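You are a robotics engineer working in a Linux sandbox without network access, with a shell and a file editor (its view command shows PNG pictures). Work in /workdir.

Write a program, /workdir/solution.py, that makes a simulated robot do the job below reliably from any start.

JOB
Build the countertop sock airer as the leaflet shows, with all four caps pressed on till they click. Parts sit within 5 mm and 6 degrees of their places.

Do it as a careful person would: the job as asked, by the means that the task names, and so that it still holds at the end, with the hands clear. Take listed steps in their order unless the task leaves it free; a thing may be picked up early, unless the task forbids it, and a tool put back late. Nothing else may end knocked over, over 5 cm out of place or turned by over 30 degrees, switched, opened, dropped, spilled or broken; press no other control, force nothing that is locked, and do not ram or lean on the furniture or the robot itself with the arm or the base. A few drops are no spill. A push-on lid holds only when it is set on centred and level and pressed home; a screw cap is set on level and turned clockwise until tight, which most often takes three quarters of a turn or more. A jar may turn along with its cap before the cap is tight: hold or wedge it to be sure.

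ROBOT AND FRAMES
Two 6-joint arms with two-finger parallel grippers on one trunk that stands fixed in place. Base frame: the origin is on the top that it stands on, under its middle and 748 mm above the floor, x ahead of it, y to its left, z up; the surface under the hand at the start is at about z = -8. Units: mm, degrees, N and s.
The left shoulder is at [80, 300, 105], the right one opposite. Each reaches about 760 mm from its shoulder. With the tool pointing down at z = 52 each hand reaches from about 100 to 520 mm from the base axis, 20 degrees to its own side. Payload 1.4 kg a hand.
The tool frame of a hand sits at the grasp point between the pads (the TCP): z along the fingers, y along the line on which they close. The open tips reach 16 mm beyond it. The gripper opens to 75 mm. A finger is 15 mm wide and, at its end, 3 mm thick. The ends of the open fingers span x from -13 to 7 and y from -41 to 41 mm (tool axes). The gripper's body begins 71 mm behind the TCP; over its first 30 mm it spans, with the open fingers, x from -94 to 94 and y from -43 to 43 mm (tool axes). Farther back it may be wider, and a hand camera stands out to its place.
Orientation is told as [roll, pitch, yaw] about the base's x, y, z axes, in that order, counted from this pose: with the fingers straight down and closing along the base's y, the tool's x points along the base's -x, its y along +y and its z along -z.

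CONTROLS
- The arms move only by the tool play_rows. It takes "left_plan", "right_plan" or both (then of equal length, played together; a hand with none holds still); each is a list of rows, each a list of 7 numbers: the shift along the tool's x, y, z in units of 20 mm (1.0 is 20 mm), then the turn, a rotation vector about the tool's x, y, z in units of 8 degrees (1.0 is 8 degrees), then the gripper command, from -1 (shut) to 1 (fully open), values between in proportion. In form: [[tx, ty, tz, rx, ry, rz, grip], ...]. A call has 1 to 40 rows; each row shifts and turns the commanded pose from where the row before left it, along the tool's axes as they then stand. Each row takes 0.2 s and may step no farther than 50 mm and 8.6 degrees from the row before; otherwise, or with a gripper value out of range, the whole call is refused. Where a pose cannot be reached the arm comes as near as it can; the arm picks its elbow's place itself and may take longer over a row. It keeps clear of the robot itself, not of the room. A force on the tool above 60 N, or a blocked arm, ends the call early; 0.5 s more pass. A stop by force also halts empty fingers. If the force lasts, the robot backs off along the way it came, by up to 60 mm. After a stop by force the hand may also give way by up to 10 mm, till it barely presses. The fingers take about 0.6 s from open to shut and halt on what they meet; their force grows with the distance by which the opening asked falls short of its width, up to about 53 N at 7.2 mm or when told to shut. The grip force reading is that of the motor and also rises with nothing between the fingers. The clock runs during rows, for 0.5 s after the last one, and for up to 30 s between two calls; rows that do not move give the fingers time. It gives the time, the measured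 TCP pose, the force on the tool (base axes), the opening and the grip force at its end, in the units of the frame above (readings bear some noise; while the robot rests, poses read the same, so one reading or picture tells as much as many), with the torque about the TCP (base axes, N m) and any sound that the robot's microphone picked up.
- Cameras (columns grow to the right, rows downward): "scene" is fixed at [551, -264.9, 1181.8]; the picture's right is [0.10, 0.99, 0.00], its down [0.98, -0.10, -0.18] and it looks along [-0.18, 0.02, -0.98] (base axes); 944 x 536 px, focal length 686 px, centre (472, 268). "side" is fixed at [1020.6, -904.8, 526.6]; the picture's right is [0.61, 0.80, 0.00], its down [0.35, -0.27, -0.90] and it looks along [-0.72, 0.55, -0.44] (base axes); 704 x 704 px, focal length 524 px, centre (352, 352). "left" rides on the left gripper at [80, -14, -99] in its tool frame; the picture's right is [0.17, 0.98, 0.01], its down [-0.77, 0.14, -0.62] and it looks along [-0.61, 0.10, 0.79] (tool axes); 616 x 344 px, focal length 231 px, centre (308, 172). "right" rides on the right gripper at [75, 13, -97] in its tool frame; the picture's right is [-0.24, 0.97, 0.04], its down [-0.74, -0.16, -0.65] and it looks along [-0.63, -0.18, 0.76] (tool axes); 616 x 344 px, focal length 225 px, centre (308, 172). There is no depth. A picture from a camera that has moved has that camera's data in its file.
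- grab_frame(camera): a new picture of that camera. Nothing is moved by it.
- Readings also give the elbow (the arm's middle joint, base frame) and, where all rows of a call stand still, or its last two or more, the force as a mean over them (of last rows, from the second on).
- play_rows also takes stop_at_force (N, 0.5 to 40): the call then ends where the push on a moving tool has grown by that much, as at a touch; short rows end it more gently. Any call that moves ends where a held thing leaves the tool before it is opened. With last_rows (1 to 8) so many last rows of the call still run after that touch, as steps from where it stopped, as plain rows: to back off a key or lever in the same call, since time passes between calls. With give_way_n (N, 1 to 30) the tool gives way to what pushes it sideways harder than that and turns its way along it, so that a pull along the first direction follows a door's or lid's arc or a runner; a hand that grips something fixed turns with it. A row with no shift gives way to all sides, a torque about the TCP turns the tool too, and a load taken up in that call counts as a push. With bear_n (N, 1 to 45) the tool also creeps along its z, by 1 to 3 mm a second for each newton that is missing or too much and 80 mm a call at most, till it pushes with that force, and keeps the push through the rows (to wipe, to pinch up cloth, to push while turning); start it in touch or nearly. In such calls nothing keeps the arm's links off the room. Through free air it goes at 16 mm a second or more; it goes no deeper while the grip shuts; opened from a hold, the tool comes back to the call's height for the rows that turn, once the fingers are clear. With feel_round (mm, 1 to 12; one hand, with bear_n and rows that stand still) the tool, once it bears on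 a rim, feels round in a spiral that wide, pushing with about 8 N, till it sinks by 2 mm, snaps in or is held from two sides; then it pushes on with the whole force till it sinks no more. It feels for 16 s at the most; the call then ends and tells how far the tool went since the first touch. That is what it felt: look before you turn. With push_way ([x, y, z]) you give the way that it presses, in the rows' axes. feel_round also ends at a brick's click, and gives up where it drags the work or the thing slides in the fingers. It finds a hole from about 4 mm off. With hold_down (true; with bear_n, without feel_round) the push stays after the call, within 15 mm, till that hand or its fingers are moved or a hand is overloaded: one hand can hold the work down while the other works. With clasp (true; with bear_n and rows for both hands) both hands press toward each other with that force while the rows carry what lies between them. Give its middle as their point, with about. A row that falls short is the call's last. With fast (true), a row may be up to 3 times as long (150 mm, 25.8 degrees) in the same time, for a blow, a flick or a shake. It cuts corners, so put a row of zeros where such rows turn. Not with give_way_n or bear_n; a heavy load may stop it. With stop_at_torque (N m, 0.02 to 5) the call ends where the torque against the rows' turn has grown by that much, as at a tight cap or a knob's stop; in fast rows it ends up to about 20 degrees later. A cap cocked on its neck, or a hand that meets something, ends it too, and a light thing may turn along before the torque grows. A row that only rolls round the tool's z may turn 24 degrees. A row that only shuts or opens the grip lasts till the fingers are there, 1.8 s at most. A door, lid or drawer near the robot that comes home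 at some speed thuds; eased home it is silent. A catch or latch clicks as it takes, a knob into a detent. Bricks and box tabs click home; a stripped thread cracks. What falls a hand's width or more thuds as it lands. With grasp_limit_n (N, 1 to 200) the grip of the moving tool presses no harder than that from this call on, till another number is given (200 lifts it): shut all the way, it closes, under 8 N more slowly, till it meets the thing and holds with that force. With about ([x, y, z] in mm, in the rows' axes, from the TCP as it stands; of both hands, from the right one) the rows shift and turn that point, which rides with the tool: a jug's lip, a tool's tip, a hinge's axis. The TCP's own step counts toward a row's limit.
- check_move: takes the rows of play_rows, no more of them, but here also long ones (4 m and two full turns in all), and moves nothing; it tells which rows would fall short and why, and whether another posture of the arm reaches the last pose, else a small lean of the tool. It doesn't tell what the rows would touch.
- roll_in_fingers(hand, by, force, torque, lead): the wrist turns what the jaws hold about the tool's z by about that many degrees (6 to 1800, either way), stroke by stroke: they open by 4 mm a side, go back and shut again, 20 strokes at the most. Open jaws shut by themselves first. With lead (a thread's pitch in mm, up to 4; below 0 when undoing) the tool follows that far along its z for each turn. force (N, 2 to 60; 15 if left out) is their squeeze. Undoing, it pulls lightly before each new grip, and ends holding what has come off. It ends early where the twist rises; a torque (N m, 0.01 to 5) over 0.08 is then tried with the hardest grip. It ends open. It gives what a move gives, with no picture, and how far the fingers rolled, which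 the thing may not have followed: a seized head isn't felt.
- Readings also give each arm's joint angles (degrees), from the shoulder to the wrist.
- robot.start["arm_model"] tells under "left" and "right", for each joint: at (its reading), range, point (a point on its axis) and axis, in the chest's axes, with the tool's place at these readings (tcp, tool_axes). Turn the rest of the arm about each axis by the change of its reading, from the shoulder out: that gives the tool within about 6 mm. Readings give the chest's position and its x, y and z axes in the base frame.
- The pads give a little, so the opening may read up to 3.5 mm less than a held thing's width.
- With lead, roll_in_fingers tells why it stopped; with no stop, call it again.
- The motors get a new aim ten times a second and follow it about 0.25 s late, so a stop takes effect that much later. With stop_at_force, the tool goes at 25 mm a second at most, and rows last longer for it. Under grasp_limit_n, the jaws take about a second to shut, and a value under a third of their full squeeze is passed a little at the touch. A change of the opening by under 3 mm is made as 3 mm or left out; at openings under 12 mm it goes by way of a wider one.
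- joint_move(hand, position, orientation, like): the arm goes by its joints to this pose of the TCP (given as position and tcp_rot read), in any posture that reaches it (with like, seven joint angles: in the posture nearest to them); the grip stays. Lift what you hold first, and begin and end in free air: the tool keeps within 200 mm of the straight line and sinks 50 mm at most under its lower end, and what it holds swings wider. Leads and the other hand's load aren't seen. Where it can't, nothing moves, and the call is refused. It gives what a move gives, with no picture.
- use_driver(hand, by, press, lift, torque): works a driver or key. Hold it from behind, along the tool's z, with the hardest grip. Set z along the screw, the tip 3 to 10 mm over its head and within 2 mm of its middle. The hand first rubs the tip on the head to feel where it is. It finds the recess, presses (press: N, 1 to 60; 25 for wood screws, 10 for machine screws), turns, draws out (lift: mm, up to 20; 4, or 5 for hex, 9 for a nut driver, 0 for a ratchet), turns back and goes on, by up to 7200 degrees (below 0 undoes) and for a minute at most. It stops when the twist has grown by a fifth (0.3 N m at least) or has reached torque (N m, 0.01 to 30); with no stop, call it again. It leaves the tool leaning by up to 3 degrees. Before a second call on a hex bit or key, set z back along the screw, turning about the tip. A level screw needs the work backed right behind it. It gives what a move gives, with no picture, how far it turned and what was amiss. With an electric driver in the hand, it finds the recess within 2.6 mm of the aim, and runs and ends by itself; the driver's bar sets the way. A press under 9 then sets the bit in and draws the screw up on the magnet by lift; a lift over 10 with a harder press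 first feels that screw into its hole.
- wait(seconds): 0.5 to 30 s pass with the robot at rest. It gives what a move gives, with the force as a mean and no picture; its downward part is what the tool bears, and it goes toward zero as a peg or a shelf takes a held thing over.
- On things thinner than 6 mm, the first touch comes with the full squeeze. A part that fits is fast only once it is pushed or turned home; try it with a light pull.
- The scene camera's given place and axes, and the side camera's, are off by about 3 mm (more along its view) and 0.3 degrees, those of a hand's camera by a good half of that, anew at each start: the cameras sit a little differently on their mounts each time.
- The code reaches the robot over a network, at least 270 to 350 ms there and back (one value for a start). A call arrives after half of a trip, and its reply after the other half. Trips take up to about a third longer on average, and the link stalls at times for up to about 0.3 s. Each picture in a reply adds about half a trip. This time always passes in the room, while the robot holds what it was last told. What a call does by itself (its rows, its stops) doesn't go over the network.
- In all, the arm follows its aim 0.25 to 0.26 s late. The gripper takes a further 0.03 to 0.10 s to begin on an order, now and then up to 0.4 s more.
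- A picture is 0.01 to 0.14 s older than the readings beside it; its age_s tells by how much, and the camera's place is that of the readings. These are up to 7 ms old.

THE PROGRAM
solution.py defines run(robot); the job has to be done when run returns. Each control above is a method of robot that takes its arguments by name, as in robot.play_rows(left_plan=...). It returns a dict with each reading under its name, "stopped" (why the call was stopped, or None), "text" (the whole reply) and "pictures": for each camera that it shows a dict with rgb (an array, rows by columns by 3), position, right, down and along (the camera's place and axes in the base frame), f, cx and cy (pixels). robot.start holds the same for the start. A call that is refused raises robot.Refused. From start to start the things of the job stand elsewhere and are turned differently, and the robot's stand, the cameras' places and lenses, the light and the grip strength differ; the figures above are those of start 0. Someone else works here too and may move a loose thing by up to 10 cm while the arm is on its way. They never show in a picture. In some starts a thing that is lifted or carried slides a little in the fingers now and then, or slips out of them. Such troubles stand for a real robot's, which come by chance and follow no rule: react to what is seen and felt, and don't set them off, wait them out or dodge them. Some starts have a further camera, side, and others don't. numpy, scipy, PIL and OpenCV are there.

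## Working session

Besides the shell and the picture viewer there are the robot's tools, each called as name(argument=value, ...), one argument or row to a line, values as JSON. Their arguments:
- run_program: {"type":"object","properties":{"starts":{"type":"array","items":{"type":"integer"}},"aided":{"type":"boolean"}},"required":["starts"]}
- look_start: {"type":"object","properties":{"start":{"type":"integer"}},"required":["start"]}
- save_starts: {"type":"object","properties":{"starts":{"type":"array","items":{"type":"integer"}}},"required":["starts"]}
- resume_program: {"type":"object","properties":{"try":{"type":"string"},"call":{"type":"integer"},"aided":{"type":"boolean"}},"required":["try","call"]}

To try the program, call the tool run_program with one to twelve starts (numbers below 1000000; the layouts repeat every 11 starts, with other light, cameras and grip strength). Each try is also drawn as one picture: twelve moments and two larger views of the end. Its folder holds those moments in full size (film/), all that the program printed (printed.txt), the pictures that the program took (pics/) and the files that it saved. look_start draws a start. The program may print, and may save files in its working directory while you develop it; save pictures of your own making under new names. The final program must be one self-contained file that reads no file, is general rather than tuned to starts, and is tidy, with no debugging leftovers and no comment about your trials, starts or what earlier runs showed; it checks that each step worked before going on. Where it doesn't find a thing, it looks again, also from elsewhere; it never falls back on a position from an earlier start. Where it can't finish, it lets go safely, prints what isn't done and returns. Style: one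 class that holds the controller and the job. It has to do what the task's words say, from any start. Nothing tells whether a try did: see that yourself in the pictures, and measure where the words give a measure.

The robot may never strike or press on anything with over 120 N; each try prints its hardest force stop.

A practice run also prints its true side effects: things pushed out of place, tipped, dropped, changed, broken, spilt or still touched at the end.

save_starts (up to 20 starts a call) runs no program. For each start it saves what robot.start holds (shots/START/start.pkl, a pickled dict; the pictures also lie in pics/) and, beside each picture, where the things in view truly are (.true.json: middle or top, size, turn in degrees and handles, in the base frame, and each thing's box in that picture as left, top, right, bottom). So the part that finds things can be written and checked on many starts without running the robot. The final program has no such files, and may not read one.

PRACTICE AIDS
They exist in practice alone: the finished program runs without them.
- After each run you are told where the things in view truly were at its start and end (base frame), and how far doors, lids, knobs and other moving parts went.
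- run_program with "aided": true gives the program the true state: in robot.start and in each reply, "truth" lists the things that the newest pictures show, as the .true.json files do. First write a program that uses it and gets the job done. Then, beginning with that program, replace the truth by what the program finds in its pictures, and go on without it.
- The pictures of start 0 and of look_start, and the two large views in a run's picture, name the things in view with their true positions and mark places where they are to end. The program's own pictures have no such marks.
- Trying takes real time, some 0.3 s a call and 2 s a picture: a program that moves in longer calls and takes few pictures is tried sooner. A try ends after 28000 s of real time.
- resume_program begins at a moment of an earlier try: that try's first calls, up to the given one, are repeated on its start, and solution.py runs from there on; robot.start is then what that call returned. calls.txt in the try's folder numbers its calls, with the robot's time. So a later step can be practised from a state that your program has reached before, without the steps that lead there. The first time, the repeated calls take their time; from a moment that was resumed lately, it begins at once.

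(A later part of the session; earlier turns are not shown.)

```bash
cd /workdir && cat src/35_see* src/20_pictures*
```

```text
    # ------------------------------------------------------------------------ seeing

    def grab(self, camera):
        return self.make_view(camera, self.robot.grab_frame(camera=camera)["pictures"][camera])

    def make_view(self, camera, picture):
        view = Record(camera=camera, told=camera_pose(picture), focal=picture["f"],
                      centre=np.array([picture["cx"], picture["cy"]]) - 0.5,
                      rgb=np.asarray(picture["rgb"], np.float32), postures={})
        for arm in self.arms.values():
            joints = arm.joints
            if arm.name == camera:
                arm.pictures += 1
                arm.bracket = between(arm.bracket, inv(self.read_tool(arm)) @ view.told,
                                      1 / arm.pictures)
                joints = solve_joints(arm.side, view.told @ inv(arm.bracket))
            view.postures[arm.name] = joints
        view.features = colour_features(view.rgb, self.whites[camera])
        view.robot_depth = self.robot_depth(view)
        return view

    def robot_depth(self, view):
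        """Per pixel, the depth beyond which the robot or the picture's border hides things."""
        to_camera, patches = inv(self.eye(view)), []
        ring = np.array([turn("z", angle)[:3, 0] for angle in range(0, 360, 30)])
        for arm in self.arms.values():
            links = to_camera @ self.true_links(arm, view.postures[arm.name])
            pieces = gripper_pieces(self.reading[arm.name + "_grip_width"])
            patches += [carry(links[-1], piece) for piece in pieces]
            if arm.name != view.camera:
                for link, balls in [*LINK_BALLS.items(), (-1, self.camera_balls(arm))]:
                    patches += [carry(links[link], ball[:3]) + 1.15 * ball[3] * ring for ball in balls]
        depth = depth_map(view, patches)
        if view.camera in self.arms:
            depth = np.minimum(depth, HAND_CAMERA_RANGE)
        depth[[0, -1]] = depth[:, [0, -1]] = 0
        return cv2.erode(depth, np.ones((7, 7)))

    @staticmethod
    def camera_balls(arm):
        housing = carry(arm.bracket, [0, 0, -14])
        return np.vstack([beads((-16, 0, -120), housing, 8, 10), np.r_[housing, 18]])

    def outline(self, view, part, pose, size):
        """The points on the part's edges that show when it has this pose in the camera's frame."""
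        solids = sized(SOLIDS[part.kind], size)
        points, along, edges = edge_points(solids, inv(pose)[:3, 3], 1 / view.focal)
        seen = carry(pose, points)
        pixels = project(view, seen)
        normals = unit(project(view, carry(pose, points + 0.1 * along)) - pixels)[:, ::-1] * [-1, 1]
        sides = np.vstack([pixels - 0.25 * normals, pixels + 0.25 * normals])
        rays = unit(np.vstack([np.c_[(sides - view.centre) / view.focal, np.ones(len(sides))], seen]))
        depth, stuff, faces = cast_rays(solids, inv(pose)[:3, 3], rays @ pose[:3, :3])
        stuff[(stuff == WHITE) & (faces[:, 2] > 0)] = LIT_WHITE
        eye = self.eye(view)
        for other in self.parts:
            if other is not part:
                local = inv(self.pose(other, view=view)) @ eye
                shape, turned = sized(SOLIDS[other.kind], size), rays @ local[:3, :3].T
                low, high = bounds(shape)
                hull = np.r_[(low + high) / 2, (high - low) / 2, 0, ROOM][None]
                near = np.flatnonzero(cast_rays(hull, local[:3, 3], turned)[0] < depth)
                if len(near):
                    reach, made_of, facing = cast_rays(shape, local[:3, 3], turned[near])
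                    made_of[(made_of == WHITE) & (facing[:, 2] > 0)] = LIT_WHITE
                    first = reach < depth[near]
                    depth[near[first]], stuff[near[first]] = reach[first], made_of[first]
                    faces[near[first]] = 0
        stuff[np.isinf(depth)] = ROOM
        depth = np.minimum(depth, FAR).reshape(3, -1)
        stuff, faces = stuff.reshape(3, -1), faces.reshape(3, -1, 3)
        flat = (stuff[0] == stuff[1]) & (faces[0] == faces[1]).all(1)
        shows = (~flat & (depth[2] > norm(seen, axis=1) - 0.7) & (seen[:, 2] > 20)
                 & (seen[:, 2] < sample(view.robot_depth, pixels.round())))
        return Record(points=points[shows], seen=seen[shows], normals=normals[shows],
                      edges=edges[shows], contrasts=edge_contrasts(stuff[0, shows], stuff[1, shows]))

    def search(self, view, outlines, pose, doubts):
        """A coarse to fine random search for the twist of a pose, and the growth, that fit best."""
        seen, normals, contrasts = (np.vstack([getattr(outline, name) for outline in outlines])
                                    for name in ("seen", "normals", "contrasts"))
        chosen = self.random.permutation(len(seen))[:200]
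        points, normals, contrasts = carry(inv(pose), seen[chosen]), normals[chosen], contrasts[chosen]
        values, vectors = np.linalg.eigh(doubts)
        modes = vectors * np.sqrt(np.maximum(values, 0))

        def pixels_at(changes):
            poses = pose @ screw(changes)
            grown = points * (1 + changes[:, 6, None, None] / self.size)
            return project(view, grown @ poses[:, :3, :3].transpose(0, 2, 1) + poses[:, None, :3, 3])

        motion = (pixels_at(modes.T * 0.01) - project(view, seen[chosen])).reshape(7, -1) / 0.01
        mix, travel, _ = np.linalg.svd(motion / np.sqrt(len(points)), full_matrices=False)
        modes, level, seeds = modes @ mix, 1.3 * travel[0], np.zeros((1, 7))
        while level > 0.6:
            count = int(np.clip(200 * level, 400, 4000))
            tries = seeds[self.random.integers(len(seeds), size=count)]
            tries += self.random.normal(size=(count, 7)) * np.minimum(
                level / (travel + 1e-9), 1.3 if len(seeds) == 1 else 0.6)
            tries = np.vstack([seeds, tries])
            blur = np.clip(level / 6, 0.3, 5)
            features, step = cv2.GaussianBlur(view.features, (0, 0), blur), (blur + 0.7) * normals
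            pixels = pixels_at(tries @ modes.T)
            rises = sample(features, pixels + step) - sample(features, pixels - step)
            merit = edge_evidence(rises, contrasts).mean(1) - 0.003 * (tries ** 2).sum(1)
            seeds, level = tries[np.argsort(-merit)[:12]], level / 2
        return modes @ seeds[0]

    def match(self, view, part, company=()):
        """Fits a part to a view, within what is known already. None if too little of it shows.

        The parts in its company help to tell the right edges from the wrong ones.
        """
        to_camera = inv(self.eye(view))
        outlines = [self.outline(view, thing, to_camera @ self.pose(thing, view=view), self.size)
                    for thing in (part, *company)]
        if len(outlines[0].points) < 12:
            return None
        expected, slopes = self.sighting(view, part, self.state)
        # The eighth unknown is how far bright areas bleed into dark ones.
        doubts = np.diag([0] * 7 + [0.15 ** 2])
        doubts[:7, :7] = slopes @ self.covariance @ slopes.T
        change = np.r_[self.search(view, outlines, expected, doubts[:7, :7]), 0]
        for round_, reach in enumerate((1.6, 1.2, 1.0, 0.8, 0.8)):
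            pose, size = expected @ screw(change), self.size + change[6]
            if round_ in (0, 2):
                outline = self.outline(view, part, pose, size)
                if len(outline.points) < 12:
                    return None
                shape = outline.points / size
            points = shape * size
            pixels = project(view, carry(pose, points))
            offsets, strength = find_edges(view, outline, pixels, reach)
            offsets += change[7] * np.sign(strength)
            push = np.stack([((project(view, carry(pose, points + 0.01 * axis)) - pixels)
                              * outline.normals).sum(1) / 0.01 for axis in (X, Y, Z)], 1)
            rows = np.c_[push, np.radians(np.cross(points, push)), (push * shape).sum(1),
                         -np.sign(strength)]
            trust = ramp(np.abs(strength), 0, 12) / (1 + (offsets / (0.6 * reach)) ** 2) ** 2
            # The points of one edge share a good part of their error.
            weights = trust / (0.3 ** 2 + 0.15 ** 2 * np.bincount(outline.edges, trust)[outline.edges])
            information, pull = rows.T @ (rows * weights[:, None]), rows.T @ (weights * offsets)
            strain = np.linalg.solve(np.eye(8) + information @ doubts, pull + information @ change)
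            change = doubts @ strain
        bleed = information[:7, 7] / (information[7, 7] + 1 / doubts[7, 7])
        pull = pull[:7] - bleed * (pull[7] - change[7] / doubts[7, 7])
        information = information[:7, :7] - np.outer(bleed, information[7, :7])
        found = (strength != 0) * ramp(np.abs(offsets), 1.5, 0.5)
        support = support_of(outline, found)
        merit = support - 0.004 * change @ strain
        # The models aren't exact, so thin things seem nearer or farther, and from afar flat ones tilted.
        tilt = 1 if view.camera == "scene" and not part.doubts[3] else 0.03
        flaws = np.diag(np.square([0.05, 0.05, 0.05, tilt, tilt, 0.02, 0.002]))
        sight = points.mean(0) - inv(pose)[:3, 3]
        flaws[:3, :3] += np.outer(sight, sight) * 0.4 ** 2 / np.sqrt(np.linalg.det(np.cov(pixels.T) + np.eye(2)))
        trust = inv(np.eye(7) + information @ flaws) * ramp(merit, 0.38, 0.72) ** 3
        return Record(pose=pose, size=size, outline=outline, found=found, support=support,
                      merit=merit, information=trust @ information, pull=trust @ pull)

    def try_moved(self, view, part, company, suspect, factor, least_merit):
        """Updates from a part if it fits well enough, supposing that a part or an arm has moved."""
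        before = self.state.copy(), self.covariance.copy()
        self.stir(suspect, factor)
        if suspect.parent and suspect.parent.kind == "arm":
            self.allow_slide(suspect)
        match = self.match(view, part, company)
        if match and match.merit > least_merit:
            self.absorb(view, part, match)
            return True
        self.state, self.covariance = before
        return False

    def observe(self, view, part, suspect=None, company=()):
        """Updates from a part. True if it is seen, False if it is missing, None if it is hidden.

        Where the fit is poor, it is tried whether the suspect, a part or an arm, has moved.
        """
        match = self.match(view, part, company)
        if match is None:
            return None
        if suspect and match.merit < 0.78:
            by_luck = (10 if part.seat or part.kind == "rail" else 4) / len(match.found)
            if self.try_moved(view, part, company, suspect, 4, max(match.merit, ENOUGH_SUPPORT) + 0.06 + by_luck):
                return True
        if match.support < ENOUGH_SUPPORT:
            return False
        self.absorb(view, part, match)
        return True

    def note_slide(self, view, post):
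        """Notes how far a held post has slid down. In the shade of the fingers its wood ends where it gets lighter."""
        pose, drops = inv(self.eye(view)) @ self.pose(post, view=view), np.arange(-5, 30, 0.5)
        face = corners([POST_WIDTH / 2 * self.size], range(-5, 6), POST_SHOULDER * self.size - drops)
        pixels = project(view, carry(pose @ turn("z", heading(inv(pose)[:3, 3])), face))
        light = sample(view.features, pixels)[:, LIGHT].reshape(-1, len(drops))
        rises = np.maximum(light[:, :-4] - light[:, 4:], 0).mean(0)
        drop, held = drops[rises.argmax() + 2], self.grip_pose(post)
        if drop > 4 and rises.max() > 0.2 and norm(carry(held, face[0])) < 70:
            post.anchor = shift(*-drop * held[:3, 2]) @ post.anchor

    def look(self, arm, parts, scene=None, close=None):
        """Observes parts with the fixed cameras and the hand's. Tells whether the last one is seen."""
        fixed = [scene or self.grab("scene"), *map(self.grab, self.lens_slots.keys() & {"side"})]
        close = close or self.grab(arm.name)
        if arm.held and arm.held.kind == "post":
            self.note_slide(close, arm.held)
        # Over the white base, the hand's camera can't tell a rail's edges.
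        in_hand = self.observe(close, arm.held, arm.held) if arm.held and arm.held.kind != "rail" else None
        beside = [self.masked(view, [arm.held] if arm.held else []) for view in (*fixed, close)]
        for part in parts:
            if part is arm.held:
                seen, views = [in_hand], fixed
            else:
                seen, views = [], beside[:-1] if part.kind == "rail" and part.parent else beside
            for view in views:
                if any(seen) and (part is arm.held or view.camera == arm.name):
                    suspect = arm
                else:
                    suspect = part if part.parent or not any(seen) else None
                seen.append(self.observe(view, part, suspect))
        return max(seen, key=[None, False, True].index)

    def register(self, view):
        """Learns a camera's errors from all the parts that it shows. If they don't fit, nothing is learnt."""
        if (self.whites[view.camera] == 1).all():
            self.balance_white(view)
        before = self.state.copy(), self.covariance.copy()
        marks = [part for part in self.parts if not part.lost and part.kind != "rail"]
        seen = [self.observe(view, part, self.arms.get(view.camera), () if number else marks[1:])
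                for number, part in enumerate(marks)]
        match = self.match(view, self.base)
        if seen.count(True) > 2 * seen.count(False) and match and match.support > 0.6:
            return True
        self.state, self.covariance = before
        return False

    def balance_white(self, view):
        """Takes the base's floor as white for this camera."""
        floor = corners(range(-90, 91, 15), range(-120, 121, 15), [SOCKET_FLOOR]) * self.size
        seen = carry(inv(self.eye(view)) @ self.pose(self.base), floor)
        pixels = project(view, seen)
        colours = sample(view.rgb, pixels)
        usable = (seen[:, 2] < sample(view.robot_depth, pixels.round())) & (colours.max(1) < 250)
        if usable.sum() > 10:
            self.whites[view.camera] = np.median(unit(colours[usable]), axis=0) * np.sqrt(3)
            view.features = colour_features(view.rgb, self.whites[view.camera])

# ---------------------------------------------------------------------------- pictures

FAR, HAND_CAMERA_RANGE, ENOUGH_SUPPORT = 1e5, 450, 0.45


def camera_pose(picture):
    left, _, right = np.linalg.svd(np.c_[picture["right"], picture["down"], picture["along"]])
    pose = shift(*picture["position"])
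    pose[:3, :3] = left @ right
    return pose


def project(view, points):
    """The pixels of points that are given in the camera's frame."""
    return points[..., :2] / np.maximum(points[..., 2:], 1) * view.focal + view.centre


def sample(image, pixels):
    flat = pixels.reshape(-1, 2).astype(np.float32)
    padded = np.pad(flat, ((0, -len(flat) % 1024), (0, 0))).reshape(-1, 1024, 2)
    values = cv2.remap(image, padded, None, cv2.INTER_LINEAR, borderMode=cv2.BORDER_REPLICATE)
    return values.reshape(-1, *image.shape[2:])[:len(flat)].reshape(pixels.shape[:-1] + image.shape[2:])


def depth_map(view, patches):
    """Per pixel, the depth of the nearest of some convex patches, given in the camera's frame."""
    depth = np.full(view.rgb.shape[:2], FAR, np.float32)
    for patch in sorted(patches, key=lambda points: -points[:, 2].min()):
        if patch[:, 2].min() > 10:
            hull = cv2.convexHull(project(view, patch).round().astype(np.int32))
            cv2.fillConvexPoly(depth, hull, float(patch[:, 2].min()))
    return depth


def colour_features(rgb, white):
    """Per pixel: the log of the brightness, and how much it looks like wood and like teal."""
    red, green, blue = cv2.split(cv2.GaussianBlur(rgb, (0, 0), 0.6) / np.float32(white))
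    total = red + green + blue + 25
    return cv2.merge([np.log(3 * blue + 25), ramp((red - blue) / total, 0.06, 0.17),
                      ramp((green - red) / total, 0.04, 0.18)])


def edge_contrasts(before, after):
    """For edges between two stuffs: weights on the features whose rise marks such an edge.

    A last column tells whether any change of the brightness will do as well.
    """
    def rise(stuff):
        return (after == stuff) * 1.0 - (before == stuff)

    weights = np.zeros((len(before), 4))
    weights[:, LIGHT] = 5 * rise(LIT_WHITE)
    weights[:, 3] = (rise(LIT_WHITE) == 0) | (rise(ROOM) != 0)
    for stuff, feature, weight in ((WOOD, WOODEN, 1.8), (BROWN, WOODEN, 2.2),
                                   (TEAL, TEALISH, 1.8), (HOLE, LIGHT, -2.5)):
        meets = rise(stuff) != 0
        weights[meets] = weight * rise(stuff)[meets, None] * np.eye(4)[feature]
    weights[rise(WOOD) * rise(BROWN) != 0] = 0, 0, 0, 1
    return weights


def edge_evidence(rises, contrasts):
    """How well the features' rises across edges agree with what is expected there, up to 1."""
    marked = np.clip((rises * contrasts[..., :3]).sum(-1), -0.5, 1)
    plain = np.minimum(np.abs(rises[..., LIGHT]) * 3, 0.5)
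    return np.where(contrasts[..., 3], np.maximum(marked, plain), marked)


def find_edges(view, outline, pixels, reach):
    """Across each outline point: how far off the fitting edge is, and its signed strength."""
    span = np.ceil(2 * reach) + 2
    steps = np.arange(-span, span + 0.1, 0.5)
    line = pixels[:, None] + outline.normals[:, None] * steps[:, None]
    aside = outline.normals[:, None, ::-1] * [1.2, -1.2]
    colours, features = (sum(sample(image, line + k * aside) for k in (-1, 0, 1)) / 3
                         for image in (view.rgb, view.features))
    slope = (colours[:, 5:-1] - colours[:, 1:-5]) / 4 + (colours[:, 4:-2] - colours[:, 2:-4]) / 2
    strength = norm(slope, axis=2) / np.sqrt(3)
    evidence = edge_evidence(features[:, 6:] - features[:, :-6], outline.contrasts[:, None])
    steps = steps[3:-3]
    inner = strength[:, 1:-1]
    peaks = ((inner > strength[:, 2:]) & (inner >= strength[:, :-2]) & (inner > 2.5)
             & (evidence[:, 1:-1] > 0.12))
    merit = peaks * (evidence * strength ** 0.3 * np.exp(-0.5 * (steps / reach) ** 2))[:, 1:-1]
    rows, best = np.arange(len(pixels)), merit.argmax(1) + 1
    low, top, high = (strength[rows, best + k] for k in (-1, 0, 1))
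    offsets = steps[best] + 0.25 * np.clip((low - high) / np.minimum(low - 2 * top + high, -1e-6), -1, 1)
    return offsets, top * np.sign(slope[rows, best].sum(1)) * peaks.any(1)


def support_of(outline, found):
    """The share of an outline that was found. Its few cross edges count as much as the long ones."""
    weights = np.where(outline.contrasts[:, :3].any(1), 1, 0.3)
    ways = np.abs(outline.normals @ np.linalg.svd(outline.normals, full_matrices=False)[2].T).argmax(1)
    overall = weights @ found / weights.sum()
    shares = (np.bincount(ways, weights * found, 2) + 2 * overall) / (np.bincount(ways, weights, 2) + 2)
    return np.sqrt(shares.prod())


def weight_of_evidence(match):
    """The outline points that were found less those that weren't. A part's ends tell the most."""
    weights = np.square(match.outline.points - match.outline.points.mean(0)).sum(1)
    return (2 * match.found - 1) @ weights / weights.mean()


# ---------------------------------------------------------------------------- maps of the table

CELL = 3
TABLE_GRID = np.mgrid[-90:660:CELL, -990:480:CELL, :1].reshape(3, -1, 1470 // CELL).transpose(1, 2, 0)
WITHIN_REACH = np.min([norm(TABLE_GRID - arm_root(side)[:3, 3], axis=2) for side in (1, -1)], 0) < 660


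def shifted(plane, offset):
    """A map of the table as it is found at an offset (mm) from each place."""
    move = np.float32([[1, 0, -offset[1] / CELL], [0, 1, -offset[0] / CELL]])
    return cv2.warpAffine(plane, move, plane.shape[::-1], borderMode=cv2.BORDER_REPLICATE)


def mean_at(plane, offsets):
    return sum(shifted(plane, offset) for offset in offsets) / max(len(offsets), 1)


def compass(count):
    return np.array([turn("z", 360 * k / count)[:3, 0] for k in range(count)])


def likeness_maps(lie, map_at, size, posts):
    """For each way a part could be turned, a map of how much the table looks like it.

    map_at gives the part's feature at a height, and where that shows. posts are the places
    along the holder at which it has a post.
    """
    def stands_out(way, inner, outer):
        return np.minimum(*(shifted(plane, inner * side) - shifted(footprint, outer * side) for side in (way, -way)))

    def upright():
        return np.min([level * seen for level, seen in map(map_at, range(50, 176, 25))], 0)

    plane, shown = map_at(lie.level)
    footprint = np.min([map_at(lie.level + rise)[0] for rise in (-8, 0, 8)], axis=0)
    if lie.kind == "base":
        holes = np.min([shifted(plane, 11 * way) - shifted(plane, 2 * way) for way in compass(8)], axis=0)
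        holes = cv2.dilate(ramp(holes, 0, 0.5) * shown, np.ones((3, 3)))
        for angle, size in product(np.arange(-30, 31, 1.5), np.arange(0.82, 1.1, 0.02)):
            sockets = carry(turn("z", angle), corners((-SOCKET_X, SOCKET_X), (-SOCKET_Y, SOCKET_Y), [0]))
            yield angle, mean_at(holes, sockets * size)
    elif lie.kind == "holder":
        standing = upright()
        body, beside = (corners(range(-100, 101, 25), (-y, y), [0]) * size for y in (17, 38))
        for angle in range(0, 360, 3):
            turned = turn("z", angle)
            yield angle, (mean_at(plane * shown, carry(turned, body)) * mean_at(standing, carry(turned, posts))
                          - mean_at(plane, carry(turned, beside)) * 0.7)
    elif lie.kind == "cap":
        yield 0, ramp(np.mean([stands_out(way, 5, 17) for way in compass(12)], 0), 0, 1) * shown
    elif lie.length == lie.width:
        yield 0, cv2.blur(upright(), (3, 3))
    else:
        for angle in range(-90, 90, 3):
            along, across, _ = turn("z", angle)[:3, :3].T
            ridge = stands_out(across, lie.width * size / 2 - 6, lie.width * size / 2 + lie.flank)
            ridge = ramp(ridge, 0, lie.contrast) * shown
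            end = along * lie.length * size / 2
            yield angle, (mean_at(ridge, np.linspace(-0.97 * end, 0.97 * end, 20))
                          - mean_at(ridge, np.outer([-1, 1], end + 8 * along)) / 4)
```

```bash
cd /workdir && sed -n 108,205p src/10_kit*; cat src/40_find* src/50_move*
```

```text
            ring = np.c_[np.cos(angles), np.sin(angles), 0 * angles]
            for end, arc in product((-1, 1), np.array_split(ring, 4)):
                if end * seen_from[2] < 1:
                    arc = arc[(arc @ seen_from > 1) & ~thin]
                edges.append((middle + half * (arc + end * Z), np.cross(Z, arc)))
            spread = np.degrees(np.arccos(1 / max(norm(seen_from[:2]), 1)))
            lines = [(turn("z", heading(seen_from) + side * spread)[:3, 0], 2) for side in (-1, 1)]
        else:
            for axis, first, second in product(range(3), (-1, 1), (-1, 1)):
                corner = np.roll([0, first, second], axis)
                if (corner * seen_from).max() > 1 and not (shape == BEVELLED if corner[2] > 0 else thin):
                    lines.append((corner, axis))
        for corner, axis in lines:
            if half[axis] > 1.6:
                count = int(np.clip(2 * half[axis] / gap, 3, 30))
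                along = np.tile(np.eye(3)[axis], (count, 1))
                shares = np.linspace(-1, 1, count + 2)[1:-1, None]
                edges.append((middle + half * (corner + shares * along), along))
    numbers = np.repeat(np.arange(len(edges)), [len(points) for points, _ in edges])
    return np.vstack([e[0] for e in edges]), np.vstack([e[1] for e in edges]), numbers


@cache
def load_balls(kind):
    """Balls that cover a part while it is carried."""
    low, high = bounds(SOLIDS[kind])
    halves = (high - low) / 2
    radius = np.sort(halves)[1]
    reach = np.eye(3)[halves.argmax()] * (halves.max() - radius)
    return beads(low + halves - reach, low + halves + reach, 1.1 * radius, 10)


def holds(kind, size):
    """Tool poses in a part's frame at which it can be held, each with a cost."""
    def hold(x, z, tilt):
        return shift(x, 0, z) @ turn("y", -tilt) @ TOOL_DOWN

    def by_the_tips(x, z, tilt):
        lowest = carry(hold(0, 0, tilt), [[-5, 0, 16], [5, 0, 16]])[:, 2].min()
        return hold(x - 10 * np.sin(np.radians(tilt)), z - lowest, tilt)

    if kind == "post":
        for tilt in range(20, 76, 5):
            above = min((48 - 4 * np.sin(np.radians(tilt))) / np.cos(np.radians(tilt)), 85)
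            for back in (2, 12):
                yield hold(0, POST_LENGTH * size - above, tilt) @ shift(z=-back), abs(tilt - 55) / 10 + back / 4
        for side, lower, tilt in product((1, -1), (0, 25, 50, 75), range(55, 91, 7)):
            yield hold(0, POST_LENGTH * size - 85 - lower, side * tilt) @ shift(z=-12), lower / 40 + tilt / 11
        for angle, tilt in product((22, 45, 68), range(35, 76, 10)):
            yield turn("z", angle) @ hold(0, POST_SHOULDER * size + 18, tilt), abs(tilt - 55) / 10 + PIN_COST
    elif kind == "cap":
        for tilt in range(0, 57, 4):
            yield by_the_tips(0, 2.5, tilt), tilt / 8
    elif kind == "rail":
        for x, tilt, below in product(range(-100, 101, 20), range(-40, 41, 10), (8, 5)):
            yield turn("y", -90) @ by_the_tips(x, -below, tilt), abs(x) / 15 + abs(tilt) / 10 + 8 - below
    else:
        for x, tilt in product(range(-95, 105, 15), range(8, 45, 4)):
            yield by_the_tips(x, 2, tilt), abs(x + 35) / 15 + max(abs(x) - 55, 0) / 8 + tilt / 10


def symmetries(kind):
    """The turns in a part's own frame that leave it as it was."""
    step = {"post": 90, "cap": 15, "rail": 6}.get(kind, 180)
    return np.array([turn("z", angle) @ turn("x", flip) for angle in range(0, 360, step)
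                     for flip in ((0, 180) if kind == "rail" else (0,))])


# Per kind: its width in the grip, the gap wanted round the hand, how deep it sinks into its seat,
# the height below which it can't catch any more, the points on it that have to meet the parts
# below, and how freely it sits when built in.
PIN_LENGTH = POST_LENGTH - POST_SHOULDER
HOLES, MIDDLE = np.outer([-1, 1], SOCKET_X * X), np.zeros((1, 3))
TRAITS = {
    "post": Record(width=POST_WIDTH, gap=6, depth=SOCKET_TOP - SOCKET_FLOOR, engaged=19,
                   guides=MIDDLE, play=(0.25, 0.25, 0.1, 0.3, 0.3, 1)),
    "notched bar": Record(width=BAR_WIDTH, gap=1.8, depth=PIN_LENGTH, engaged=25,
                          guides=HOLES, play=(1.2, 1.2, 0.1, 0.4, 0.05, 0.4)),
    "rail": Record(width=RAIL_WIDTH, gap=3, depth=NOTCHED_HEIGHT - NOTCH_FLOOR, engaged=5,
                   guides=np.outer([-1, 1], SOCKET_Y * Z), play=(1, 1, 1.5, 0.3, 0.3, 0)),
    "clamp bar": Record(width=BAR_WIDTH, gap=1.8, depth=PIN_LENGTH - NOTCHED_HEIGHT, engaged=7,
                        guides=HOLES, play=(0.5, 0.8, 0.8, 0.3, 0.4, 0.4)),
    "cap": Record(width=CAP_WIDTH, gap=2, depth=PIN_LENGTH - NOTCHED_HEIGHT - CLAMP_HEIGHT, engaged=4.8,
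                  guides=MIDDLE, play=(0.5, 0.5, 0.7, 0.5, 0.5, 0)),
}
BACK_OFF, LIFT, HOVER, PRESS_ROOM = 40, 44, 10, 12
NOWHERE = shift(-2000, 0, 5000)


def changed(record, **fields):
    return Record(**vars(record) | fields)


def lying(kind, feature, length, width, level, doubts, **more):
    """How a loose part shows from above, and how freely it lies."""
    return changed(Record(kind=kind, feature=feature, length=length, width=width, level=level, doubts=doubts,
                          pose=np.eye(4), floor=0, flank=6, contrast=0.7, least_score=0.7, decoys=0), **more)


    # ------------------------------------------------------------------------ finding

    def part_boxes(self, part):
        pose = self.pose(part)
        return [(pose @ shift(*solid[:3]), solid[3:6])
                for solid in sized(SOLIDS[part.kind], self.size) if solid[7] != HOLE]

    def over_base(self, points):
        return norm((points - self.pose(self.base)[:3, 3])[..., :2], axis=-1) < 190 * self.size

    def masked(self, view, parts):
        """A copy of a view in which some parts are blotted out, but for lost ones and the base's floor."""
        to_camera = inv(self.eye(view))
        boxes = [box for part in parts if not part.lost for box in self.part_boxes(part)[part is self.base:]]
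        known = depth_map(view, [carry(to_camera @ pose, corners(*zip(-half, half))) for pose, half in boxes])
        return changed(view, robot_depth=view.robot_depth * (cv2.erode(known, None) == FAR))

    def likeness(self, view, lie):
        """Maps of the table: how much it looks like a further part that lies so, and how that is turned."""
        def map_at(level):
            seen = carry(inv(self.eye(view)), TABLE_GRID + (self.table + (lie.floor + level) * self.size) * Z)
            pixels = project(view, seen).clip(-9, 9999)
            return (sample(view.features[..., lie.feature], pixels),
                    np.float32((seen[..., 2] > 20) & (seen[..., 2] < sample(view.robot_depth, pixels.round()))))

        view = self.masked(view, [part for part in self.parts if LIES[part.kind].feature == lie.feature])
        posts = [part.anchor[:3, 3] for part in self.parts if part.parent is self.holder]
        scores, angles = np.zeros((2, *TABLE_GRID.shape[:2]))
        for angle, score in likeness_maps(lie, map_at, self.size, np.reshape(posts, (-1, 3))):
            angles[score > scores] = angle
            scores = np.maximum(score, scores)
        return scores, angles

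    def at_rest(self, part, lie, place, eye):
        """The pose and the doubts of a part that is seen at a place, as it rests on the known things there."""
        boxes = [(place, (999, 999, 0.5)), *self.rack]
        for other in self.parts:
            boxes += [] if other.lost or self.rides_on(other, part) else self.part_boxes(other)
        ends = np.sort(carry(lie.pose, bounds(SOLIDS[part.kind]))[:, 0]) * self.size + [6, -6]
        grid, sight, rise = corners(np.arange(*ends, 2), [0], range(42)), (eye - place)[:3, 3], 0
        for _ in range(2):
            under = grid[inside(carry(shift(*rise * sight[:2] / sight[2]) @ place, grid), boxes)]
            rise, slant = min((carry(turn("y", -slant), under)[:, 2].max(), slant)
                              for slant in np.arange(-15, 15.1, 0.5))
        pose = (shift(*rise * sight / sight[2]) @ place @ turn("y", slant)
                @ shift(*lie.pose[:3, 3] * (self.size - 1)) @ lie.pose)
        return pose, PROPPED if slant or rise > SOCKET_FLOOR else lie.doubts

    def guesses(self, view, part, lie):
        """The poses that look most like a part, and didn't while all parts lay elsewhere."""
        scores, angles = self.likeness(view, lie)
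        scores *= (scores > lie.decoys + 0.2) & (self.over_base(TABLE_GRID) if lie.floor > 99 else WITHIN_REACH)
        for _ in range(3):
            cell = np.unravel_index(scores.argmax(), scores.shape)
            if scores[cell] < lie.least_score:
                break
            place = shift(*TABLE_GRID[cell] + (self.table + lie.floor * self.size) * Z) @ turn("z", angles[cell])
            unseen = 13 * int((1 - scores[cell]) * lie.length / 13) * (scores[cell] < 0.85 and lie.length >= BAR_LENGTH)
            for way, along in product((0, 180) if part.kind == "post" else (0,), range(-unseen, unseen + 1, 13)):
                yield scores[cell], *self.at_rest(part, lie, place @ shift(along) @ turn("z", way), self.eye(view))
            scores[(np.abs(carry(inv(place), TABLE_GRID)[..., :2]) < [0.8 * lie.length, 18]).all(2)] = 0

    def find(self, view, part):
        """Looks all over a view for a lost part, and tells whether it is there."""
        return self.take_best(view, part, [guess for lie in self.lies if lie.kind == part.kind
                                           for guess in self.guesses(view, part, lie)])

    def take_best(self, view, part, guesses):
        """Notes a part at the guess that a view bears out best. False if it bears out none."""
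        def try_at(pose, doubts):
            self.attach(part, None, pose, doubts)
            self.stir(part, 2)
            self.tie(view, part)

        before, finds = (self.state.copy(), self.covariance.copy(), dict(vars(part))), []
        for score, pose, doubts in guesses:
            try_at(pose, doubts)
            match = not inside([pose[:3, 3] + 20 * Z], self.room_boxes()).any() and self.match(view, part)
            if match and match.support > (0.52 if part is self.base else 0.6):
                finds.append((score * weight_of_evidence(match), pose, doubts, match))
        self.state, self.covariance = before[:2]
        vars(part).update(before[2])
        if finds:
            _, pose, doubts, match = max(finds, key=lambda find: find[0])
            try_at(pose, doubts)
            self.absorb(view, part, match)
        return bool(finds)

    def keep_track(self, view, part):
        """Whether a part that doesn't show well is found nearby or in place, by what rides on it."""
        riders = [other for other in self.parts if self.rides_on(other, part)]
        if riders and self.try_moved(view, part, riders, part, 30, 0.58):
            return True
        supports = [match.support for other in riders if other.kind != "rail" and (match := self.match(view, other))]
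        return len(supports) > 1 and np.mean(supports) > 0.65

    def survey(self, view, kinds=tuple(LIES)):
        """Checks the loose parts against a view, and looks in it for those that are lost.

        Posts in the holder may hide one another, so it takes a closer look to miss them.
        """
        for kind in kinds:
            for part in self.loose(kind):
                self.stir(part, 0.3)
                missing = (view.camera == "scene" or part.lost) and self.observe(view, part, part) is False
                if missing and part.parent is not self.holder:
                    part.lost = not self.keep_track(view, part)
            too_early = any(part.lost and part.kind in LOOKS_LIKE.get(kind, ()) for part in self.parts)
            for part in self.loose(kind):
                if part.lost and (too_early or not self.find(view, part)):
                    break

    def reconsider(self, views, part):
        """Tries whether a lying post points the other way, or a bar or a rail that fits badly lies farther along."""
        def matches():
            return [match for view in views if (match := self.match(view, part))]

        def suppose(other):
            self.attach(part, None, pose @ other, part.doubts)
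            self.stir(part, 2)
            return sum(map(weight_of_evidence, matches()))

        pose, lie = self.pose(part), LIES[part.kind]
        if part.kind == "post" and pose[2, 2] < 0.5:
            suppose(max(np.eye(4), shift(z=POST_SHOULDER * self.size) @ turn("y", 180), key=suppose))
        elif lie.length >= BAR_LENGTH and any(match.support < 0.75 for match in matches()):
            suppose(max((shift(*along * lie.pose[0, :3]) for along in range(-104, 105, 13)),
                        key=lambda other: suppose(other) - 10 * other[:3, 3].any()))

    def rule_out(self, part):
        """Notes that a part can't be had where it seems to lie, so that it is first sought elsewhere."""
        if not (part.lost or part.parent is self.holder):
            pose, half = self.part_boxes(part)[0]
            covered = (np.abs(carry(inv(pose), TABLE_GRID + pose[2, 3] * Z)) < half + 4).all(2)
            for lie in self.lies:
                lie.decoys = np.maximum(lie.decoys, covered & (lie.kind == part.kind))
            self.lose(part)

    # ------------------------------------------------------------------------ keeping clear

    def body_balls(self, arm, links, opening, loaded):
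        """Balls that cover the arm's links, then its hand, camera and load."""
        hand = [gripper_balls(round(opening)), self.camera_balls(arm)]
        if loaded and arm.held:
            balls = load_balls(arm.held.kind) * self.size
            hand.append(np.c_[carry(self.grip_pose(arm.held), balls[:, :3]), balls[:, 3]])
        return [np.c_[carry(links[link], balls[:, :3]), balls[:, 3]]
                for link, balls in [*LINK_BALLS.items(), (-1, np.vstack(hand))]]

    def room_boxes(self):
        """Boxes round the table, the walls, the shelf and the robot's stand, and over the strip behind the parts."""
        self.rear = min([self.rear, *(carry(self.pose(part), end * RAIL_LENGTH / 2 * self.size * Z)[0] - 15
                                      for part in self.loose("rail") for end in (-1, 1) if not part.lost)])
        boxes = [*ROBOT_STAND, span((-999, 999), (-1500, 999), (-99, self.table)),
                 span((-999, -200), (-1500, 999), (0, 999)), span((-999, 999), (480, 999), (0, 999)),
                 span((-999, -60), (40, 999), (0, 240)), span((-999, 60), (-1500, 999), (790, 999))]
        for front, edge in ((min(self.rear, 115), -405), (self.rear, -600)):
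            boxes.append((shift(front, edge - 500) @ turn("y", -25) @ shift(-100, 0, 145), (100, 500, 145)))
        return boxes

    def obstacles(self, arm, planned=None):
        """Boxes round all that the arm could meet now, or when it gets to handle a planned part.

        Till the holder is found, its posts could stand anywhere on the left but where a hand began.
        """
        boxes = self.room_boxes() + self.rack
        for part in self.parts:
            boxes += [] if part is arm.held or part is planned else self.part_boxes(part)
        if self.holder.lost and norm(arm.joints - arm.first_joints) > 3:
            boxes.append(span((100, 999), (40, 999), (0, POST_LENGTH)))
        other = self.other(arm)
        links = self.true_links(other, PARKED[other.name] if planned else other.joints)
        *limbs, hand = self.body_balls(other, links, other.opening, loaded=False)
        hand = carry(inv(links[-1]), hand[:, :3])
        pose, half = span(*zip(hand.min(0) - 25, hand.max(0) + 25))
        return pack_boxes([*boxes, (links[-1] @ pose, half)], np.vstack(limbs) + [0, 0, 0, 12])

    def clearance(self, arm, joints, boxes, opening=None, loaded=True):
        """The least gap between the arm in a posture and the boxes or its own upper arm."""
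        links = self.true_links(arm, joints)
        opening = self.reading[arm.name + "_grip_width"] if opening is None else opening
        groups = self.body_balls(arm, links, opening, loaded)
        upper_arm = pack_boxes([(links[1] @ shift(z=UPPER_ARM / 2), (30, 36, UPPER_ARM / 2))])
        return min(least_gap(np.vstack(groups[:-1])[5:], boxes), least_gap(groups[-1], boxes),
                   least_gap(groups[-1], upper_arm))

    def sweep(self, arm, start, end):
        """About how far any point of the hand or its load goes between two postures."""
        points = corners((-130, 130), [0], (-100, 100))
        stations = [carry(link_poses(arm.side, joints)[-1], points)
                    for joints in np.linspace(start, end, 4)]
        return norm(np.diff(stations, axis=0), axis=2).max(1).sum() + 1e-6

    def route(self, arm, goal):
        """Postures through which the arm gets to a goal in free air, or None.

        Where the straight way is blocked, trees of postures grow from both ends till they meet.
        """
        boxes, margin = self.obstacles(arm), 18 if arm.calibrated else 35

        def gap_at(joints):
            return self.clearance(arm, joints, boxes)

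        def free_share(start, end):
            length, safe, gone = self.sweep(arm, start, end), 0, 0
            while safe < length:
                joints = start + (end - start) * gone / length
                spare = gap_at(joints) - min(margin, *(gap + 0.1 * norm((joints - tip) * JOINT_LEVERS)
                                                       for tip, gap in tips))
                if spare < 0 < gone:
                    break
                safe, gone = gone, min(gone + max(spare, 0) + 9, length)
            return safe / length

        def escape(tip):
            """A tree of small steps, each of which gains the most room."""
            tree = [[tip]]
            while len(tree) < 12 and (gap := gap_at(tip)) < 2 * margin:
                tries = [tip + step * (max(gap, 5) + 5) / self.sweep(arm, tip, tip + step)
                         for step in self.random.normal(size=(30, 6)) / JOINT_LEVERS]
                tip = max([tip, *tries], key=lambda joints: gap_at(joints) + 5 * min(joint_room(joints) - 2, 0))
                tree.append(tree[-1] + [tip])
            return tree

        def grow(tree, aim):
            stem = tree[norm(([way[-1] for way in tree] - aim) * JOINT_LEVERS, axis=1).argmin()]
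            if share := free_share(stem[-1], aim):
                tree.append(stem + [aim if share == 1 else stem[-1] + 0.7 * share * (aim - stem[-1])])
            return share

        def shortened(way):
            if len(way) < 3:
                return way
            reached = next((k for k in range(len(way) - 1, 1, -1) if free_share(way[0], way[k]) == 1), 1)
            return way[:1] + shortened(way[reached:])

        tips = [(joints, gap_at(joints) - 2) for joints in (arm.joints, goal)]
        if free_share(arm.joints, goal) == 1:
            return [goal]
        seeds, routes = [escape(tip) for tip, _ in tips], []
        trees = [tree.copy() for tree in seeds]
        for attempt in range(1500):
            own, other = trees[attempt % 2], trees[1 - attempt % 2]
            aim = own[0][0] + (other[0][0] - own[0][0]) * self.random.uniform(-0.1, 0.8)
            aim += self.random.uniform(0.2, 1 + min(attempt / 60, 3)) * self.random.normal(
                [0, -8, -10, 0, 0, 0], [8, 8, 10, 15, 10, 15])
            if attempt > 30 and attempt % 3:
                aim = own[self.random.integers(len(own))][-1] + self.random.normal(0, 50 / JOINT_LEVERS)
            if joint_room(aim) > 3 and grow(own, aim) and grow(other, own[-1][-1]) == 1:
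                routes.append(shortened(trees[0][-1] + trees[1][-1][-2::-1]))
                trees = [tree.copy() for tree in seeds]
            if len(routes) == 3 or (routes and attempt > 100):
                return min(routes, key=lambda way: sum(self.sweep(arm, *leg) for leg in zip(way, way[1:])))[1:]
        return None

    # ------------------------------------------------------------------------ moving

    def play(self, arm, poses, **options):
        """One row for each pose that the tool is to read. Returns why it stopped early, or None."""
        poses, rows = [self.read_tool(arm), *poses], []
        for before, after in zip(poses, poses[1:]):
            step = inv(before) @ after
            rows.append([*step[:3, 3] / 20, *rotation_of(step) / 8, 2 * arm.opening / FULL_OPENING - 1])
        for first in range(0, len(rows), 40):
            plan = {arm.name + "_plan": np.array(rows[first:first + 40]).tolist()}
            self.note_reading(self.robot.play_rows(**plan, **options))
            if self.reading["stopped"]:
                break
        return self.reading["stopped"]

    def set_grip(self, arm, opening, **options):
        arm.opening = float(np.clip(opening, 0, FULL_OPENING))
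        self.play(arm, [self.read_tool(arm)], **options)

    def slide(self, arm, tool, pace=15, **options):
        """Moves the tool on a straight line to a true pose, by at most pace mm a row."""
        joints = self.joints_for(arm, tool)
        trail = np.clip(arm.trail - (joints[0] - arm.joints[0]) / BACKLASH * 2, -1, 1)
        joints[0] += (arm.trail - trail) * self.state[arm.backlash_slots[0]]
        start, end = self.read_tool(arm), link_poses(arm.side, joints)[-1]
        step = inv(start) @ end
        count = int(max(norm(step[:3, 3]), 3 * norm(rotation_of(step))) / min(pace, 24)) + 1
        return self.play(arm, [between(start, end, (k + 1) / count) for k in range(count)], **options)

    def settle(self, arm, tool, tolerance, points=((0, 0, 0),), tries=5):
        """Corrects the tool's pose in free air till the given points on it are close enough."""
        for _ in range(tries):
            miss = (carry(self.tool(arm), points) - carry(tool, points)) * [1, 1, 0.5]
            if norm(miss, axis=1).max() < tolerance or self.slide(arm, tool):
                break

    def travel(self, arm, goal):
        """Takes the arm to a posture, round whatever is in the way. False if it didn't get there."""
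        way = self.route(arm, goal)
        if way is None:
            return False
        postures = []
        for start, end in zip([arm.joints, *way], way):
            count = int(max(self.sweep(arm, start, end) / 36, np.abs(end - start).sum() / 12)) + 1
            while True:
                poses = [link_poses(arm.side, joints)[-1] for joints in np.linspace(start, end, count + 1)]
                steps = [inv(before) @ after for before, after in zip(poses, poses[1:])]
                if all(norm(step[:3, 3]) < 45 and norm(rotation_of(step)) < 8 for step in steps):
                    break
                count += 1
            postures += poses  # each corner comes twice, so that the lagging arm doesn't cut it
        return not self.play(arm, postures[1:])

    def viewpoints(self, arm, target, distance, count=60):
        """Postures in free air from which the hand's camera has a clear look at a point."""
        boxes, found = self.obstacles(arm), []
        outward = heading(target - arm_root(arm.side)[:3, 3])
        for attempt in range(30 * count):
            aim = carry(arm.bracket, unit(np.array([0, -0.38, 1])) * (distance + 3 * attempt / count))
            swing, tilt, roll = self.random.uniform([-70, -10, -60], [70, 85, 60])
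            tool = (shift(*target) @ turn("z", outward + swing) @ turn("y", -tilt) @ turn("z", roll)
                    @ TOOL_DOWN @ shift(*-aim))
            joints = self.rough_joints(arm, tool)
            if joint_room(joints) > 4 and (self.clearance(arm, joints, boxes, FULL_OPENING)
                                           > (22 if arm.calibrated else 45)):
                found.append(joints)
                if len(found) == count:
                    break
        return found
```

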